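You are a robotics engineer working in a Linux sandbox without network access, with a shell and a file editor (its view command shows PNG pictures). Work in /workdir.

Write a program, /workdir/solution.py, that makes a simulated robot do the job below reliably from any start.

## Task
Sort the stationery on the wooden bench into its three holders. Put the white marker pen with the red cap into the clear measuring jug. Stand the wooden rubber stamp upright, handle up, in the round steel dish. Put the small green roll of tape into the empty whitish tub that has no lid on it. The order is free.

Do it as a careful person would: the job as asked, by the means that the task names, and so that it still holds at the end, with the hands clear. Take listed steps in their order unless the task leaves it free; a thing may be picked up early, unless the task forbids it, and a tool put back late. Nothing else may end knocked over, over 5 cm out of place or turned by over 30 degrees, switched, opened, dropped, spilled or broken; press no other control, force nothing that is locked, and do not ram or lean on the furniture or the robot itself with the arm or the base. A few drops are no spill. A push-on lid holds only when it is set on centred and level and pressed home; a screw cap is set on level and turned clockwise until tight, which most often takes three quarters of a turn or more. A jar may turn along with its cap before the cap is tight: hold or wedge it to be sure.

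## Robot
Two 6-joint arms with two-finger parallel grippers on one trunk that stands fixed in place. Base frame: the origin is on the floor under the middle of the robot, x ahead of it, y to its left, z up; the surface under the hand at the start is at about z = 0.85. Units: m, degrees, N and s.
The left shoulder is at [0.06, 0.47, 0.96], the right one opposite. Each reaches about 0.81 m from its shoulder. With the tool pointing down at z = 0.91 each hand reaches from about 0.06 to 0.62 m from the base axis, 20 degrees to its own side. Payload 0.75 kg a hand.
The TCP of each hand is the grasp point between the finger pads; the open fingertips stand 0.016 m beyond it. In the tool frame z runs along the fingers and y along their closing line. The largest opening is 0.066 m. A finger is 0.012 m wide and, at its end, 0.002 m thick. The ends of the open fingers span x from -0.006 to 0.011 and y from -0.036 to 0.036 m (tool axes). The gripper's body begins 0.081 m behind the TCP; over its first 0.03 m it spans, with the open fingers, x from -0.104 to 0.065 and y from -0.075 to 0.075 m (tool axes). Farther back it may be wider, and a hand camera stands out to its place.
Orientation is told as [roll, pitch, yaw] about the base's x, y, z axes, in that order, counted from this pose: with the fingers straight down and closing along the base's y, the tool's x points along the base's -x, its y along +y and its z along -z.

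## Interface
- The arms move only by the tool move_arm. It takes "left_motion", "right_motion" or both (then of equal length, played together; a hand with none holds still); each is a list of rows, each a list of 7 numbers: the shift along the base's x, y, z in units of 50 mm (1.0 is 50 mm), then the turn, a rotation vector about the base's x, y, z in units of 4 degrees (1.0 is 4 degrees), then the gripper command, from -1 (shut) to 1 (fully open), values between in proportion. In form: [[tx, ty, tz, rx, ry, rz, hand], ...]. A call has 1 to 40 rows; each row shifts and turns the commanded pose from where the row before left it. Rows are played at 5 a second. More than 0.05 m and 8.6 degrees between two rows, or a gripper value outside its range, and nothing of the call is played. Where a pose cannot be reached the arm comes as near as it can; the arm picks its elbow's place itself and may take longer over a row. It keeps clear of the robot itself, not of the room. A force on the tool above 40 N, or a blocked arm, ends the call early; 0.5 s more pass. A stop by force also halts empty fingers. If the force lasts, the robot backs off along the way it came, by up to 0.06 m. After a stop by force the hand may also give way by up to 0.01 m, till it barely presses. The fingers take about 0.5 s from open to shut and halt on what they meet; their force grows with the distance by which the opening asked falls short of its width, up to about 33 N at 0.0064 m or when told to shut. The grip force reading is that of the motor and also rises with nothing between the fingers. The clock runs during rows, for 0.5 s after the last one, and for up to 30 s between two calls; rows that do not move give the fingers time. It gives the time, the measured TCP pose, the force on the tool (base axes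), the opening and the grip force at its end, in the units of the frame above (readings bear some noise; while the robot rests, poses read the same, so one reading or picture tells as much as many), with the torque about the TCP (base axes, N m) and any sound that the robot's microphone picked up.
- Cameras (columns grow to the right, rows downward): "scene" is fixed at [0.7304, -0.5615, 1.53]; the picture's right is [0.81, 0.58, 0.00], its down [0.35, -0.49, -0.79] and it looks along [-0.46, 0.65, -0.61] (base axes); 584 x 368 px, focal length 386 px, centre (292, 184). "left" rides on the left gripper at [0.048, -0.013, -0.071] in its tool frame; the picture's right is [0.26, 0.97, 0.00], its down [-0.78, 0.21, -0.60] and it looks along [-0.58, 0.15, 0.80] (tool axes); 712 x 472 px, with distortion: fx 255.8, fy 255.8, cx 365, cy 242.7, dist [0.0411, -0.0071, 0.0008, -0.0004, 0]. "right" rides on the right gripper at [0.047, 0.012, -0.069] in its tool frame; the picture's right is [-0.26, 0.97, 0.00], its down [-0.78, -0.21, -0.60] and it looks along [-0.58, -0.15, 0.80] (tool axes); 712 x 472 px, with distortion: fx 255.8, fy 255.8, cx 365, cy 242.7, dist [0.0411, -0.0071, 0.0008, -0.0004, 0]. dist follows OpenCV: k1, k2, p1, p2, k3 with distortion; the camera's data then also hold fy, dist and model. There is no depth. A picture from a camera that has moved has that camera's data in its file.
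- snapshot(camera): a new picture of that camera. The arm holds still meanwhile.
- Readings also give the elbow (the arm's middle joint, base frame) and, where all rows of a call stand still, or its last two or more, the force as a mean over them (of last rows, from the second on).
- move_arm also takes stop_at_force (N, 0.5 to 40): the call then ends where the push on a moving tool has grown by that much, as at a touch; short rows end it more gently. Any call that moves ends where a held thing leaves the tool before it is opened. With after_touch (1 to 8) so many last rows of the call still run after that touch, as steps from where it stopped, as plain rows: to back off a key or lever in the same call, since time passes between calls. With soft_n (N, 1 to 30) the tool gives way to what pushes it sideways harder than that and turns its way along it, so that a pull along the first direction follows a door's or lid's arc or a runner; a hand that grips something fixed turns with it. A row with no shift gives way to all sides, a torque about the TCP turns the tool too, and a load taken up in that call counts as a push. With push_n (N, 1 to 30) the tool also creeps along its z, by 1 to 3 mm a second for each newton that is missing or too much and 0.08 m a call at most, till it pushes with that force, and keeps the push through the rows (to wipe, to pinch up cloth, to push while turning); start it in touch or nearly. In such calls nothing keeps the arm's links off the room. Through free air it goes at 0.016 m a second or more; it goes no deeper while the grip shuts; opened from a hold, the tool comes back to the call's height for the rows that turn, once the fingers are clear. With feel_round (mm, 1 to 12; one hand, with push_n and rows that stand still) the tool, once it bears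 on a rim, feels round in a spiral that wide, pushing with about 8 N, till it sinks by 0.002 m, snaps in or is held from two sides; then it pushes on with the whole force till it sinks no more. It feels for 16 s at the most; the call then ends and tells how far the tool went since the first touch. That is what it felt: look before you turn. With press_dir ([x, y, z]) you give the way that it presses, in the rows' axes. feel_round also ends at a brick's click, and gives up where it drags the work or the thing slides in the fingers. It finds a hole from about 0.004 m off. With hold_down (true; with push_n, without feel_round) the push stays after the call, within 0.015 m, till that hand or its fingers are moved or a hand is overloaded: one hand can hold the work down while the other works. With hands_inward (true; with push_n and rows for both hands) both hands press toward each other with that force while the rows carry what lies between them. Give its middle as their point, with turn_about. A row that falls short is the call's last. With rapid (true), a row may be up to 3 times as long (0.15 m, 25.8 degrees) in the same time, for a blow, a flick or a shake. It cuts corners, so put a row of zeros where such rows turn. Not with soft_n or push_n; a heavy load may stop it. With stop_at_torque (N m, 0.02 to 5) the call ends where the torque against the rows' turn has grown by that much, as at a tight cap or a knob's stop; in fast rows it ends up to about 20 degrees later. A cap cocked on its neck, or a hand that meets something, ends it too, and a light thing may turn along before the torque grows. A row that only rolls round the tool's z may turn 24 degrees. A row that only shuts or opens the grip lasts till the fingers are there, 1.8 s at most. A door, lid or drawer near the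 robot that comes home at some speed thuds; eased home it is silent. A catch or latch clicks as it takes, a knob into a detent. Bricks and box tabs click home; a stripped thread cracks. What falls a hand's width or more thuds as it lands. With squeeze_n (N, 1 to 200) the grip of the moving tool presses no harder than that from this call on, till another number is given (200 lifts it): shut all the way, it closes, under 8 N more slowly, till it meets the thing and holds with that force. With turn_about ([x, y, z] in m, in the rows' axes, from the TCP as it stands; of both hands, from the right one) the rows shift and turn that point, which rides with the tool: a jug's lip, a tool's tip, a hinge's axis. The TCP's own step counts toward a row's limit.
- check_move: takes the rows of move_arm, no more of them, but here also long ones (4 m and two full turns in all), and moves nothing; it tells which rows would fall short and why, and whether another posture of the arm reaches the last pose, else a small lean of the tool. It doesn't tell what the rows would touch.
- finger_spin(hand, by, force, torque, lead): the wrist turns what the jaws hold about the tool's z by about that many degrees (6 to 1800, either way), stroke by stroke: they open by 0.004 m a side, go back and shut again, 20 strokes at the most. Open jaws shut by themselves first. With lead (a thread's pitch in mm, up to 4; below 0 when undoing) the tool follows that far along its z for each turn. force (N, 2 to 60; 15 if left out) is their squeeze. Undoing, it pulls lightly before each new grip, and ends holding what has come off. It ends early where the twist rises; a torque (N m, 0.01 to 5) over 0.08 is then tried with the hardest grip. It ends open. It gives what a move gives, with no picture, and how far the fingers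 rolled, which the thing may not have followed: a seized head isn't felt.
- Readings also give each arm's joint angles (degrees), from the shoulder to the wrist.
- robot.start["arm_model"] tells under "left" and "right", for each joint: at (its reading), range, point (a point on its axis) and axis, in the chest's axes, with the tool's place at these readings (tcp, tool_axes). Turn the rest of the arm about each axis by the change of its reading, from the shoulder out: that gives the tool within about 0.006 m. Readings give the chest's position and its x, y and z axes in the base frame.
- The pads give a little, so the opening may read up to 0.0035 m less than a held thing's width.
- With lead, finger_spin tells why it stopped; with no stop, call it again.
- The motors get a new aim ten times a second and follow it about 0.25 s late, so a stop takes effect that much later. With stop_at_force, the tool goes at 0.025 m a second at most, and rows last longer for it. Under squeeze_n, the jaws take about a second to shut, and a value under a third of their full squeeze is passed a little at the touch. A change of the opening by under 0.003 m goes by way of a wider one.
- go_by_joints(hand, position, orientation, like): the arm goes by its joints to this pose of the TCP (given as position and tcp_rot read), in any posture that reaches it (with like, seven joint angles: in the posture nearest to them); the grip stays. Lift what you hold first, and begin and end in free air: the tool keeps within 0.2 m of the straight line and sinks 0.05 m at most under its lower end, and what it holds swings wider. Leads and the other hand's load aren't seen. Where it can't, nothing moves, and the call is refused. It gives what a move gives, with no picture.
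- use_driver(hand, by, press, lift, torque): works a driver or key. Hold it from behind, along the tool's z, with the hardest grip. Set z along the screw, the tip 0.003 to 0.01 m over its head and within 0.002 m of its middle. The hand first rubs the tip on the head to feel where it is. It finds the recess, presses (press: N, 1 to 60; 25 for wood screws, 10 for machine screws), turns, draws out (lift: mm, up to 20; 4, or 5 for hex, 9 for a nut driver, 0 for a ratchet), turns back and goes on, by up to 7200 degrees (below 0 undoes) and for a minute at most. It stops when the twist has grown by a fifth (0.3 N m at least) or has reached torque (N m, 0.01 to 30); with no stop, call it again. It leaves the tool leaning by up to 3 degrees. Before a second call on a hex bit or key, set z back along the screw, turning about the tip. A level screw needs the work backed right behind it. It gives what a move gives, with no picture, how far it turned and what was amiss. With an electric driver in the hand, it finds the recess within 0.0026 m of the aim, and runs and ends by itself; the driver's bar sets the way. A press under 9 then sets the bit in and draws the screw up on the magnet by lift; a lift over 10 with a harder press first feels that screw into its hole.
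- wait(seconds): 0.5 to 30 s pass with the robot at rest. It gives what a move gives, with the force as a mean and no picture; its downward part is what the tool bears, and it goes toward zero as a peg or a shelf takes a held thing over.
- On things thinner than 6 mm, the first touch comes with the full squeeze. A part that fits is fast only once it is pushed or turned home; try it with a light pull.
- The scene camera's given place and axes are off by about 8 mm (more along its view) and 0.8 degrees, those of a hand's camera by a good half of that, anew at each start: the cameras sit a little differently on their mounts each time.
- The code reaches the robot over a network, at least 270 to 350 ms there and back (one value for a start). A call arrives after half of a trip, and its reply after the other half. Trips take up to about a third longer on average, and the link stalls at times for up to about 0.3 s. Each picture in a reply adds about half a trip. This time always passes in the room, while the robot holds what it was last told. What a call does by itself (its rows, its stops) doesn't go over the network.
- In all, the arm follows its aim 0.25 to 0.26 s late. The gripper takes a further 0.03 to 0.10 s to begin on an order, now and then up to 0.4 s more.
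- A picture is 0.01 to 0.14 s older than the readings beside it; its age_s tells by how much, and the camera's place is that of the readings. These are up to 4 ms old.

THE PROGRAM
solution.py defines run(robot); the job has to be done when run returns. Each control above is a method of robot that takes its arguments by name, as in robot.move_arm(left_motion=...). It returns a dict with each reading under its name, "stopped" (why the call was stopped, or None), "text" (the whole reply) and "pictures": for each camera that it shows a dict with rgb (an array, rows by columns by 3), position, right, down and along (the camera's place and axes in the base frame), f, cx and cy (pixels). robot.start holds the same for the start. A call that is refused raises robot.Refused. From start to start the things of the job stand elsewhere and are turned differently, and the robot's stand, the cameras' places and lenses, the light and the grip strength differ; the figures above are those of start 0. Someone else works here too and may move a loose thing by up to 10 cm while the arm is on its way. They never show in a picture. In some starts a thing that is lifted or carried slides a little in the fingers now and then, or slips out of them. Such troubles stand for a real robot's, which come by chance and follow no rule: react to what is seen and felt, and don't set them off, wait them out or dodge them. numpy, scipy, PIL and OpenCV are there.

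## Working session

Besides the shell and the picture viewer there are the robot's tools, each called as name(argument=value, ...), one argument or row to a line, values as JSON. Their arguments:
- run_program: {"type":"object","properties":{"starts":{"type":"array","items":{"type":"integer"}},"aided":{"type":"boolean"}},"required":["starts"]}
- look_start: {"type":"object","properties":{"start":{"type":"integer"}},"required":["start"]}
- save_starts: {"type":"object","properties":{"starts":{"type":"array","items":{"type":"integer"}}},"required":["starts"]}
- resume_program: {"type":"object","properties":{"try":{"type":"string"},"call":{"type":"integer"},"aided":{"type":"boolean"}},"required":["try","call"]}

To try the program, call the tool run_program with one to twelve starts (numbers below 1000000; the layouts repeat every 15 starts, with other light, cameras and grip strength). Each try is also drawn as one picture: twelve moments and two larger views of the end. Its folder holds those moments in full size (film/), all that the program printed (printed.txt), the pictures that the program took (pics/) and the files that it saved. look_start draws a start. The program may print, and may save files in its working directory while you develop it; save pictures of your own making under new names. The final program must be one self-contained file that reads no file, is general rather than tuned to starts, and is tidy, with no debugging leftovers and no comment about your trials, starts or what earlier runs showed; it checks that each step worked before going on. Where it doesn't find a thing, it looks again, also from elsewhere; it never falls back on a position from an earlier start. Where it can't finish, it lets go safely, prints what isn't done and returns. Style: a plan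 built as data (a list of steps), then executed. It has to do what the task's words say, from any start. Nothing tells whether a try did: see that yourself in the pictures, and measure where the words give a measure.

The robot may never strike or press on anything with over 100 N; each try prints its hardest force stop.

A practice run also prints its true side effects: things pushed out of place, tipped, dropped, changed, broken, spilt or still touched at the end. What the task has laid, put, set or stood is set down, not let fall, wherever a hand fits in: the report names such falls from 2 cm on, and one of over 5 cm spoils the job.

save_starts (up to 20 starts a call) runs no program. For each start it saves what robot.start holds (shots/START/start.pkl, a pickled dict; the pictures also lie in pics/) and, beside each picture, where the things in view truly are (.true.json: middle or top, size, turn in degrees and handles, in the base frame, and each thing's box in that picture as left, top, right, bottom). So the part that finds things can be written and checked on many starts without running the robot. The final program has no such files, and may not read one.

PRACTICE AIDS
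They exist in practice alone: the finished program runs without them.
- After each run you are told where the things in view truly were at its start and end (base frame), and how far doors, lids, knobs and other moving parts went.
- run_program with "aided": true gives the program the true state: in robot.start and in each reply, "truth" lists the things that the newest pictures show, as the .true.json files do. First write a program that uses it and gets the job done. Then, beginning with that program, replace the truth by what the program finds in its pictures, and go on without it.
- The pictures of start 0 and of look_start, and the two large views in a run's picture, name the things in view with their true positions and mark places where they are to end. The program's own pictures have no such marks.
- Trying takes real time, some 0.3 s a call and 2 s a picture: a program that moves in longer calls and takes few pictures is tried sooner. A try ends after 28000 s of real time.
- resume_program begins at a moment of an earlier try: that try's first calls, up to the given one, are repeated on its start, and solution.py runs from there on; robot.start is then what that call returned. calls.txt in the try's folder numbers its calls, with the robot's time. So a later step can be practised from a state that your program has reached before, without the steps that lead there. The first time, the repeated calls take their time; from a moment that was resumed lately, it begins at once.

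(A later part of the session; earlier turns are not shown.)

View /workdir/tmp/m.png

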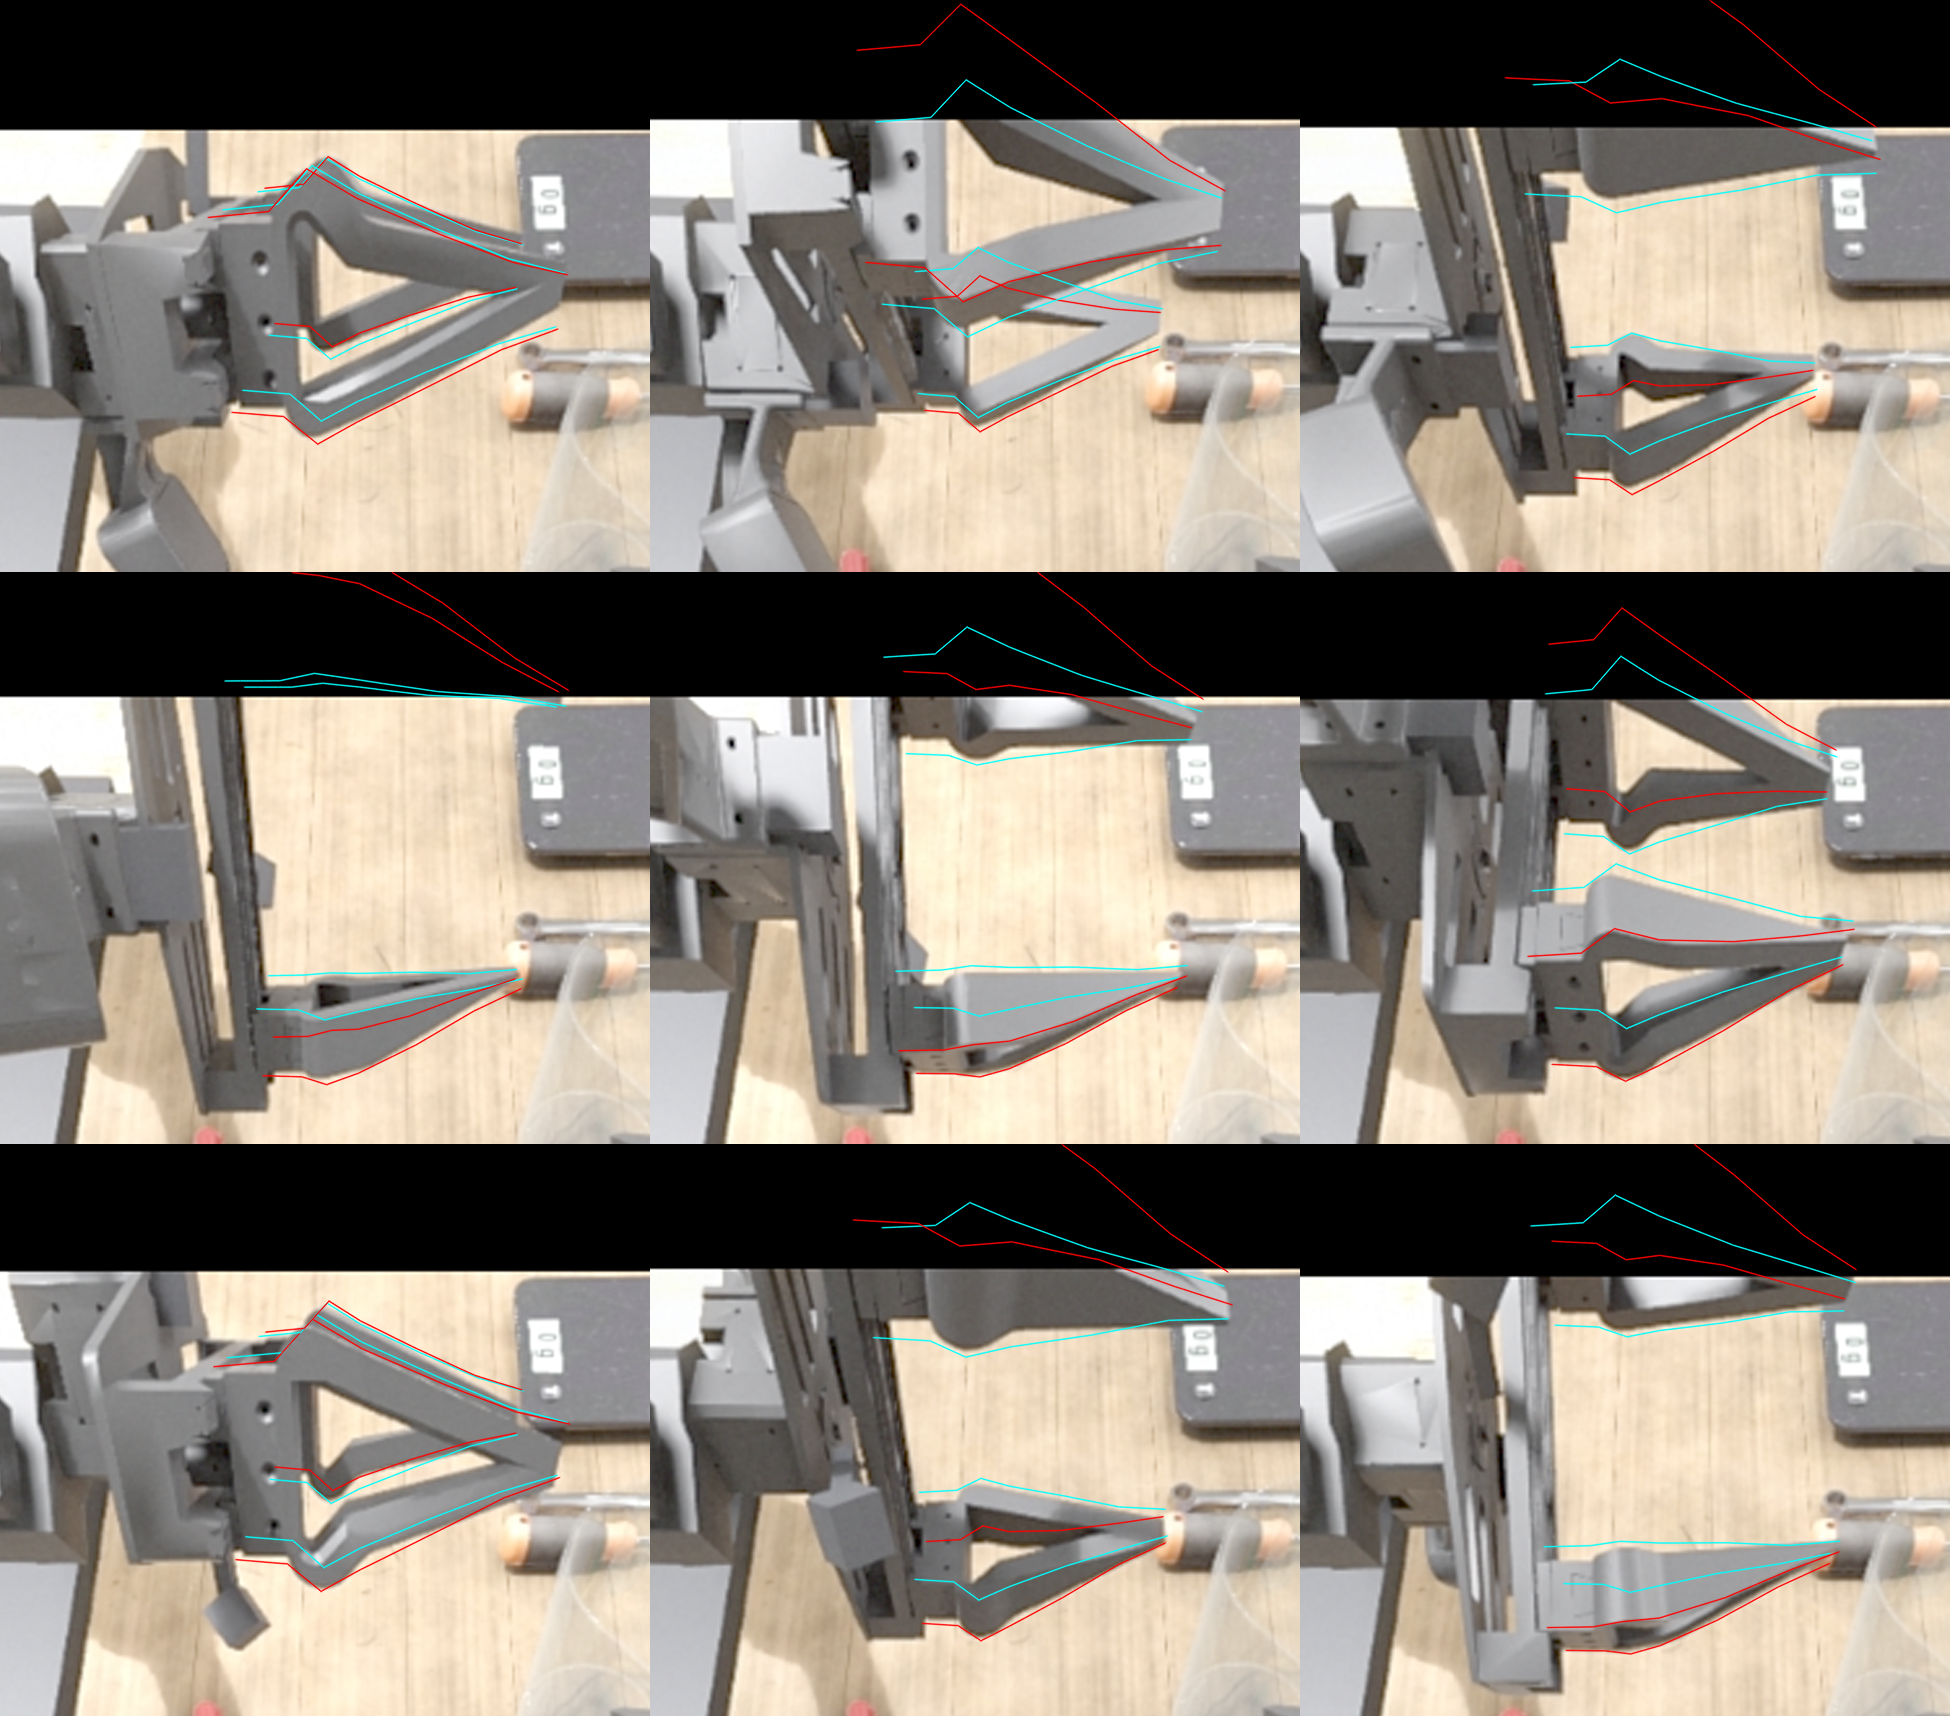

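```bash
cd /workdir; ls parts dev tmp runs; wc -l parts/*.py; cat parts/00_head.py parts/10_geom.py
```

```text
dev:
__pycache__
build.py
cam.py
fitk.py
kin.py
ld.py
opt_survey.py
rec.py
sfm.py
sol.py
sv.py
x1.py
x2.py
x3.py

parts:
00_head.py
10_geom.py
15_shapes.py
20_view.py
30_find.py
40_plan.py
50_arm.py

runs:
002_start0
003_start0
003_start15
003_start30
004_start3
005_start4
006_start0
006_start1
006_start10
006_start11
006_start12
006_start13
006_start2
006_start5
006_start6
006_start7
006_start8
006_start9

tmp:
a.txt
b.txt
carve.py
chk.py
feat.py
h0.png
jug.png
m.png
m2.png
mont.py
ov.py
ov2.py
p1.py
sc0.png
sc1.png
sc2.png
shape.py
slack.py
t.py
t1.py
t10.py
t2.py
t3.py
t4.py
t5.py
t6.py
t7.py
t8.py
t9.py
   25 parts/00_head.py
  134 parts/10_geom.py
  129 parts/15_shapes.py
  165 parts/20_view.py
  212 parts/30_find.py
  169 parts/40_plan.py
   78 parts/50_arm.py
  912 total
"""Sort the stationery: marker into the jug, stamp into the dish, tape into the tub.

The arms first photograph the bench. Its wood grain ties these pictures together and
so calibrates the joints and the cameras. Things are then found by fitting their shapes
to the pictures, and each is moved along a grasp and a release that were searched for
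reach and clearance. Lengths are in metres, angles in radians unless marked as degrees.
"""
from copy import copy
from dataclasses import dataclass, field
from functools import cache, cached_property

import cv2
import numpy as np
from scipy import ndimage
from scipy.spatial.transform import Rotation

HANDS = ("left", "right")
BENCH_Z = 0.85
UP = np.array([0.0, 0.0, 1.0])
DEG = np.pi / 180
BARRED = 100.0    # the cost of a move that must not be made


class Trouble(Exception):
    """A step did not work."""


# ---------------------------------------------------------------- geometry

def pose(position=(0, 0, 0), axes=np.eye(3)):
    """4x4 poses from positions and rotation matrices (both may be stacked)."""
    position, axes = np.asarray(position, float), np.asarray(axes, float)
    out = np.zeros(np.broadcast_shapes(position.shape[:-1], axes.shape[:-2]) + (4, 4))
    out[..., :3, :3], out[..., :3, 3], out[..., 3, 3] = axes, position, 1
    return out


def turn(axis, angle):
    """Rotation matrices about the x, y or z axis (0, 1, 2)."""
    angle = np.asarray(angle, float)
    i, j = (axis + 1) % 3, (axis + 2) % 3
    out = np.zeros(angle.shape + (3, 3))
    out[..., axis, axis] = 1
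    out[..., i, i] = out[..., j, j] = np.cos(angle)
    out[..., j, i], out[..., i, j] = np.sin(angle), -np.sin(angle)
    return out


def nudge(six):
    """The pose given by a rotation vector and a shift."""
    return pose(six[3:], Rotation.from_rotvec(six[:3]).as_matrix())


def carried(frame, points):
    """Points given in a frame (or in stacked frames), seen from outside it."""
    return points @ np.swapaxes(frame[..., :3, :3], -1, -2) + frame[..., None, :3, 3]


def shifted(frame, by):
    out = np.array(frame)
    out[..., :3, 3] += by
    return out


def rotation_between(first, second):
    """Rotation vectors, in base axes, that turn the first poses into the second."""
    return Rotation.from_matrix(second[..., :3, :3] @ np.swapaxes(first[..., :3, :3], -1, -2)).as_rotvec()


def line(first, second, count):
    """Poses on the straight way between two poses, both included."""
    part = np.linspace(0, 1, count)[:, None]
    axes = Rotation.from_rotvec(part * rotation_between(first, second)).as_matrix() @ first[:3, :3]
    return pose(first[:3, 3] + part * (second[:3, 3] - first[:3, 3]), axes)


def unit(vector):
    return vector / np.maximum(np.linalg.norm(vector, axis=-1, keepdims=True), 1e-12)


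def around(count):
    """Level unit vectors, evenly spread."""
    angle = np.arange(count) * 2 * np.pi / count
    return np.stack([np.cos(angle), np.sin(angle), np.zeros(count)], -1)


TOOL_DOWN = np.diag([-1.0, 1.0, -1.0])


def tool_axes(heading, lean, roll=0.0):
    """The tool with its fingers leaning from straight down toward a heading, rolled about them."""
    return turn(2, heading) @ turn(1, -np.asarray(lean)) @ turn(2, roll) @ TOOL_DOWN


class Kinematics:
    """An arm with a spherical wrist, measured from the robot's own arm model."""

    MOVING = [0, 1, 3, 4, 5, 6]
    WRIST_TO_TOOL = np.array([[0.0, 0, 1], [0, 1, 0], [-1, 0, 0]])
    LEAST_BEND = 16 * DEG

    def __init__(self, start, hand):
        model = start["arm_model"][hand]
        points = np.array(model["point"])
        upper = points[3] - points[1]
        self.base = pose(points[1] + start["chest position"])
        self.offsets = np.zeros(6)
        self.upper = np.linalg.norm(upper)
        self.fore = np.linalg.norm(points[5] - points[3])
        self.hand = np.linalg.norm(model["tcp"] - points[5])
        outward = np.cross(model["axis"][1], UP)
        self.kink = np.arctan2(upper @ outward, upper[2]) - model["at"][1] * DEG
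        mirror = np.sign(model["axis"][0][2])
        self.signs = np.array([mirror, 1, 1, mirror, 1, mirror])
        self.limits = (np.array(model["range"])[self.MOVING] + [5, -5]) * DEG

    @property
    def shoulder(self):
        return self.base[:3, 3]

    def corrected(self, offsets, twist):
        """The same arm with offsets on its joint readings and a slightly displaced base."""
        arm = copy(self)
        arm.offsets, arm.base = offsets, self.base @ nudge(twist)
        return arm

    def links(self, joints):
        """The elbow, the wrist and the tool's pose."""
        q = np.moveaxis((joints + self.offsets) * self.signs, -1, 0)
        swing = self.base[:3, :3] @ turn(2, q[0])
        elbow = self.shoulder + (swing @ turn(1, q[1] + self.kink))[..., 2] * self.upper
        forearm = swing @ turn(1, q[1] + q[2] - np.pi / 2)
        wrist = elbow + forearm[..., 0] * self.fore
        axes = forearm @ turn(0, q[3]) @ turn(1, q[4]) @ turn(0, q[5]) @ self.WRIST_TO_TOOL
        return elbow, wrist, pose(wrist + axes[..., 2] * self.hand, axes)

    def forward(self, joints):
        return self.links(joints)[2]

    def inverse(self, tool):
        """Joints (elbow up, wrist not flipped) and how far they are inside their limits."""
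        tool = np.linalg.inv(self.base) @ tool
        wrist = tool[..., :3, 3] - tool[..., :3, 2] * self.hand
        span = np.linalg.norm(wrist, axis=-1)
        cosine = (span**2 - self.upper**2 - self.fore**2) / (2 * self.upper * self.fore)
        bend = np.arccos(np.clip(cosine, -1, 1))
        lift = np.arctan2(self.fore * np.sin(bend), self.upper + self.fore * np.cos(bend))
        swing = np.arctan2(wrist[..., 1], wrist[..., 0])
        shoulder = np.arccos(wrist[..., 2] / span) - lift - self.kink
        elbow = bend + self.kink
        forearm = turn(2, swing) @ turn(1, shoulder + elbow - np.pi / 2)
        rest = np.swapaxes(forearm, -1, -2) @ tool[..., :3, :3] @ self.WRIST_TO_TOOL.T
        pitch = np.arccos(np.clip(rest[..., 0, 0], -1, 1))
        joints = self.signs * np.stack([
            swing, shoulder, elbow, np.arctan2(rest[..., 1, 0], -rest[..., 2, 0]),
            pitch, np.arctan2(rest[..., 0, 1], rest[..., 0, 2])], -1) - self.offsets
        room = np.minimum(joints - self.limits[:, 0], self.limits[:, 1] - joints).min(-1)
        stretch = 3 * (np.cos(self.LEAST_BEND) - cosine)
        return joints, np.minimum(room, np.minimum(stretch, pitch - 8 * DEG))
```

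```bash
cd /workdir; cat parts/15_shapes.py parts/20_view.py
```

```text
# ---------------------------------------------------------------- shapes

def lathed(*rings, count=32):
    """Corners of a solid of revolution about z, from its (radius, height) rings."""
    return np.vstack([around(count) * radius + UP * z for radius, z in rings])


def block(xs, ys, zs, step=1.0):
    """Points on the faces of a box, no farther apart than step."""
    lines = [np.linspace(low, high, int((high - low) / step) + 2) for low, high in (xs, ys, zs)]
    points = np.stack(np.meshgrid(*lines), -1).reshape(-1, 3)
    return points[((points == points.min(0)) | (points == points.max(0))).any(1)]


def segment_distance(points, first, second):
    first, way = np.asarray(first), np.subtract(second, first)
    offset = points - first
    offset = offset - np.clip(offset @ way / (way @ way), 0, 1)[..., None] * way
    return np.sqrt(np.einsum("...i,...i", offset, offset))


@dataclass(eq=False)
class Shape:
    """What a thing looks like and what room it takes, in its own frame (z along its axis)."""

    name: str
    pieces: list            # convex pieces as (corners, colour); the first one is searched for
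    least_score: float      # of its outline in the pictures, to count as seen
    rests: list = field(default_factory=lambda: [pose()])    # its poses on a level surface
    shells: list = field(default_factory=list)    # (radius, z) to (radius, z), and half thickness
    rods: list = field(default_factory=list)      # point to point, and radius
    is_round: bool = False

    @cached_property
    def corners(self):
        return np.vstack([corners for corners, _ in self.pieces])

    @cached_property
    def middle(self):
        return (self.corners.max(0) + self.corners.min(0)) / 2

    @cached_property
    def spacing(self):
        return np.ptp(self.corners, axis=0).prod() ** (1 / 3) / 20 + 0.003

    def distance(self, points):
        profile = np.stack([np.hypot(points[..., 0], points[..., 1]), points[..., 2]], -1)
        return np.min([segment_distance(profile, a, b) - half for a, b, half in self.shells]
                      + [segment_distance(points, a, b) - radius for a, b, radius in self.rods], axis=0)


MARKER = Shape(
    "marker",
    [(lathed((0.0095, 0.024), (0.0095, 0.0645), (0.007, 0.0678), count=16), "red"),
     (lathed((0.009, -0.058), (0.009, -0.03), (0.009, -0.005), (0.009, 0.02), count=16), "white"),
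     (lathed((0.0068, -0.0665), (0.0078, -0.059), count=16), "red")], 0.35,
    rests=[pose(UP * 0.009, turn(1, 90 * DEG))],
    rods=[((0, 0, -0.06), (0, 0, 0.06), 0.0095)])
STAMP = Shape(
    "stamp",
    [(lathed((0.0072, 0.0485), (0.0135, 0.058), (0.015, 0.066), (0.0135, 0.073), (0.008, 0.078), count=24), "ochre"),
     (lathed((0.0082, 0.02), (0.0072, 0.0485), count=16), "ochre"),
     (block((-0.031, 0.031), (-0.0145, 0.0145), (0.0025, 0.02), 0.018), "ochre")], 0.16,
    rests=[pose(), pose(UP * 0.015, turn(0, 90 * DEG)), pose(UP * 0.034, turn(1, 107 * DEG))],
    rods=[((0, 0, 0.02), (0, 0, 0.05), 0.008), ((0, 0, 0.063), (0, 0, 0.065), 0.015),
          ((-0.023, -0.006, 0.01), (0.023, -0.006, 0.01), 0.011), ((-0.023, 0.006, 0.01), (0.023, 0.006, 0.01), 0.011)])
TAPE = Shape(
    "tape",
    [(lathed((0.031, 0), (0.031, 0.019)), "green")], 0.4,
    rests=[pose(), pose(UP * 0.031, turn(1, 90 * DEG))],
    shells=[((0.0243, 0.006), (0.0243, 0.013), 0.0068)], is_round=True)
JUG = Shape(
    "jug",
    [(lathed((0.05, 0), (0.0603, 0.1445)), "haze"),
     (block((0.06, 0.096), (-0.01, 0.01), (0.122, 0.132), 0.012), "haze"),
     (block((0.09, 0.1), (-0.01, 0.01), (0.051, 0.122), 0.022), "haze")], 0.16,
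    shells=[((0.0485, 0), (0.0587, 0.1435), 0.0015)],
    rods=[((0.07, 0, 0.122), (0.092, 0, 0.122), 0.012), ((0.092, 0, 0.122), (0.094, 0, 0.05), 0.012),
          ((-0.062, 0, 0.125), (-0.068, 0, 0.141), 0.004)])
DISH = Shape(
    "dish",
    [(lathed((0.0757, 0.0415)), "grey")], 0.45,
    shells=[((0.058, 0.003), (0.0735, 0.04), 0.002)], is_round=True)
TUB = Shape(
    "tub",
    [(lathed((0.0453, 0), (0.0532, 0.1)), "grey")], 0.45,
    shells=[((0.0443, 0), (0.0515, 0.099), 0.0012)], is_round=True)
SHAPES = [TUB, DISH, JUG, TAPE, MARKER, STAMP]

FULL_OPENING = 0.066
# Sections of a finger: z, half its width, and its inner and outer face from where the tip grips.
FINGER = np.array([(0.016, 0.006, 0.0, 0.003), (0.0, 0.0095, 0.002, 0.009), (-0.02, 0.016, 0.003, 0.018),
                   (-0.04, 0.023, 0.005, 0.025), (-0.051, 0.028, 0.006, 0.027), (-0.06, 0.021, 0.005, 0.027),
                   (-0.074, 0.02, 0.005, 0.027)])
# Boxes in the tool's frame: the fingers' rail, the bracket and the box on it, the motor, the camera.
HAND_BOXES = [((-0.036, 0.021), (-0.076, 0.076), (-0.11, -0.075)),
              ((-0.06, -0.036), (-0.015, 0.015), (-0.135, -0.095)),
              ((-0.122, -0.06), (-0.028, 0.028), (-0.155, -0.081)),
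              ((-0.03, 0.03), (-0.035, 0.035), (-0.22, -0.11)),
              ((0.021, 0.065), (-0.03, 0.03), (-0.11, -0.066))]
HAND_POINTS = np.vstack([block(*box, step=0.013) for box in HAND_BOXES])
HAND_POINTS = HAND_POINTS[(HAND_POINTS[:, 2] > -0.1) | (np.arange(len(HAND_POINTS)) % 3 == 0)]
ARM_RADIUS = 0.045


def finger_points(opening, side):
    """Points along the four edges of one finger."""
    z = np.unique(np.concatenate([FINGER[:, 0], np.arange(-0.07, 0.016, 0.006)]))
    half, inner, outer = (np.interp(z, FINGER[::-1, 0], FINGER[::-1, k]) for k in (1, 2, 3))
    return np.vstack([np.column_stack([edge * half, side * (opening / 2 + face), z])
                      for edge in (-1, 1) for face in (inner, outer)])


@cache
def fingers(opening):
    return np.vstack([finger_points(opening, side) for side in (-1, 1)])


def robot_parts(kinematics, joints, opening, own_camera):
    """Convex solids that cover an arm; its own camera sees only the fingers."""
    elbow, wrist, tool = kinematics.links(joints)
    parts = [finger_points(opening, side) for side in (-1, 1)]
    if own_camera:
        return [carried(tool, part) for part in parts]
    ball = lathed((0.7, -0.7), (1, 0), (0.7, 0.7), count=8) * ARM_RADIUS
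    return ([carried(tool, part) for part in parts + [block(*box) for box in HAND_BOXES]]
            + [np.vstack([ball + first, ball + second]) for first, second in ((kinematics.shoulder, elbow), (elbow, wrist))])


# ---------------------------------------------------------------- pictures and calibration

class View:
    """One picture, with the camera's pose as given and as calibrated."""

    def __init__(self, picture, camera, arms):
        self.camera, self.arms = camera, arms    # arms: each hand's joints and opening
        self.rgb = np.asarray(picture["rgb"])
        self.size = np.array(self.rgb.shape[1::-1])
        self.focal, self.centre = picture["f"], np.array([picture["cx"], picture["cy"]])
        self.lens = np.array(picture.get("dist", np.zeros(5)), float)
        axes = np.array([picture["right"], picture["down"], picture["along"]], float).T
        self.given = pose(picture["position"], Rotation.from_matrix(axes).as_matrix())
        self.frame = self.given

    @property
    def eye(self):
        return self.frame[:3, 3]

    def project(self, points):
        """Pixels of points; those behind or far beside the camera fall well outside the picture."""
        local = (points - self.eye) @ self.frame[:3, :3]
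        depth = np.maximum(local[..., 2], 0.4 * np.hypot(local[..., 0], local[..., 1]) + 1e-9)
        x, y = local[..., 0] / depth, local[..., 1] / depth
        k1, k2, p1, p2 = self.lens[:4]
        r2 = x * x + y * y
        radial = 1 + r2 * (k1 + k2 * r2)
        bent = [x * radial + 2 * p1 * x * y + p2 * (r2 + 2 * x * x),
                y * radial + 2 * p2 * x * y + p1 * (r2 + 2 * y * y)]
        return np.stack(bent, -1) * self.focal + self.centre

    def rays(self, pixels):
        """Directions, in the camera's axes, of pixels."""
        matrix = np.array([[self.focal, 0, self.centre[0]], [0, self.focal, self.centre[1]], [0, 0, 1]])
        flat = cv2.undistortPoints(np.asarray(pixels, float).reshape(-1, 1, 2), matrix, self.lens)[:, 0]
        return np.column_stack([flat, np.ones(len(flat))])


def sample(layer, pixels):
    """A picture layer at any pixels; zero outside the picture."""
    flat = np.asarray(pixels, np.float32).reshape(-1, 2)
    padded = np.zeros((-(-max(len(flat), 1) // 512) * 512, 2), np.float32)
    padded[:len(flat)] = flat
    values = cv2.remap(layer, padded.reshape(-1, 512, 2), None, cv2.INTER_LINEAR)
    return values.reshape((-1,) + layer.shape[2:])[:len(flat)].reshape(pixels.shape[:-1] + layer.shape[2:])


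def on_level(frame, rays, z=BENCH_Z):
    """Where a camera's rays meet a level plane."""
    way = rays @ frame[:3, :3].T
    return frame[:3, 3] + way * ((z - frame[2, 3]) / way[:, 2:])


def bench_grid(step, z=BENCH_Z):
    """Points that cover all of the bench that the arms can reach."""
    x, y = np.meshgrid(np.arange(0.14, 0.9, step), np.arange(-0.6, 0.85, step), indexing="ij")
    return np.stack([x, y, np.full_like(x, z)], -1)


class Calibration:
    """Joint offsets, arm bases and camera mounts, fitted so that the bench's grain coincides in all pictures."""

    PART = {"left": slice(0, 18), "right": slice(18, 36), "scene": slice(36, 42)}
    SPREAD = np.array(([2 * DEG] * 6 + [0.5 * DEG] * 3 + [0.003] * 3 + [0.5 * DEG] * 3 + [0.005] * 3) * 2
                      + [DEG] * 3 + [0.012] * 3)
    STEP = 0.00125

    def __init__(self, start):
        self.nominal = {hand: Kinematics(start, hand) for hand in HANDS}
        self.values = np.zeros(len(self.SPREAD))
        self.views, self.grains, self.ties = [], [], []
        self.grid = bench_grid(self.STEP).astype(np.float32)
        self.sift = cv2.SIFT_create(nfeatures=2000, contrastThreshold=0.012)

    def arm(self, hand, values=None):
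        """The arm as it truly is."""
        own = (self.values if values is None else values)[self.PART[hand]]
        return self.nominal[hand].corrected(own[:6], own[6:12])

    def frame(self, view, values):
        mounted = view.given @ nudge(values[self.PART[view.camera]][-6:])
        if view.camera == "scene":
            return mounted
        joints = view.arms[view.camera][0]
        read = self.nominal[view.camera].forward(joints)
        return self.arm(view.camera, values).forward(joints) @ np.linalg.inv(read) @ mounted

    def place(self, view):
        view.frame = self.frame(view, self.values)

    def grain(self, view):
        """Features of the wood, found in the picture as it would look from straight above."""
        pixels = view.project(self.grid)
        flat = sample(view.rgb, pixels).astype(np.float32)
        red, green, blue = np.moveaxis(cv2.GaussianBlur(flat, (0, 0), 1.5), -1, 0)
        distance = np.linalg.norm(self.grid - view.eye, axis=-1)
        sharp = distance**2 < 0.005 * view.focal * (view.eye[2] - BENCH_Z)
        wood = sharp & (red > 1.12 * blue) & (red > 45) & (red > green)
        light = np.log(cv2.GaussianBlur(flat.mean(-1), (0, 0), 1) + 10)
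        detail = np.clip(128 + 600 * (light - cv2.GaussianBlur(light, (0, 0), 12)), 0, 255).astype(np.uint8)
        found = self.sift.detect(detail, cv2.erode(wood.astype(np.uint8), np.ones((11, 11))))
        upright = [cv2.KeyPoint(*k.pt, k.size, 0, k.response, k.octave) for k in {k.pt: k for k in found}.values()]
        if len(upright) < 20:
            return None
        upright, codes = self.sift.compute(detail, upright)
        spots = sample(self.grid, np.array([k.pt for k in upright]))
        return view.rays(view.project(spots)), codes

    def tie(self, first, second):
        """Indices of the features that two pictures share."""
        spots = [on_level(self.views[i].frame, self.grains[i][0])[:, :2].astype(np.float32) for i in (first, second)]
        pairs = cv2.BFMatcher().knnMatch(self.grains[first][1], self.grains[second][1], k=2)
        pairs = np.array([(a.queryIdx, a.trainIdx) for a, b in pairs if a.distance < 0.85 * b.distance], int)
        pairs = pairs.reshape(-1, 2)
        pairs = pairs[np.linalg.norm(spots[0][pairs[:, 0]] - spots[1][pairs[:, 1]], axis=1) < 0.09]
        if len(pairs) < 15:
            return pairs[:0]
        _, agree = cv2.findHomography(spots[0][pairs[:, 0]], spots[1][pairs[:, 1]], cv2.RANSAC, 0.002)
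        pairs = pairs[agree.ravel() > 0]
        return pairs[::len(pairs) // 60 + 1] if len(pairs) >= 15 else pairs[:0]

    def add(self, view):
        """Tie a picture to the earlier ones."""
        self.place(view)
        grain = self.grain(view)
        if grain is None:
            return
        self.views.append(view)
        self.grains.append(grain)
        new = len(self.views) - 1
        for old in range(new):
            pairs = self.tie(new, old)
            if len(pairs):
                self.ties.append((new, old, grain[0][pairs[:, 0]], self.grains[old][0][pairs[:, 1]]))

    def misfit(self, values):
        """Pixel errors of all tied features."""
        frames = [self.frame(view, values) for view in self.views]
        errors = []
        for first, second, rays, others in self.ties:
            spots = (on_level(frames[first], rays) + on_level(frames[second], others)) / 2
            for index, seen in ((first, rays), (second, others)):
                local = (spots - frames[index][:3, 3]) @ frames[index][:3, :3]
                errors.append((local[:, :2] / local[:, 2:] - seen[:, :2]).ravel() * self.views[index].focal)
        return np.concatenate(errors)

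    def solve(self):
        """Fit all values; returns the median error in pixels."""
        if not self.ties:
            return np.inf
        for tolerance in (8, 4, 2, 1, 0.5, 0.5):
            errors = self.misfit(self.values)
            slopes = np.array([self.misfit(self.values + step) - errors for step in np.eye(len(self.values)) * 1e-6])
            slopes /= 1e-6
            weighted = slopes * 0.05 / (1 + (errors / tolerance) ** 2)
            self.values = self.values - np.linalg.solve(weighted @ slopes.T + np.diag(self.SPREAD**-2),
                                                        weighted @ errors + self.values / self.SPREAD**2)
        for view in self.views:
            self.place(view)
        return np.median(abs(self.misfit(self.values)))

    def tied_pictures(self, camera):
        return len({i for tie in self.ties for i in tie[:2] if self.views[i].camera == camera})
```

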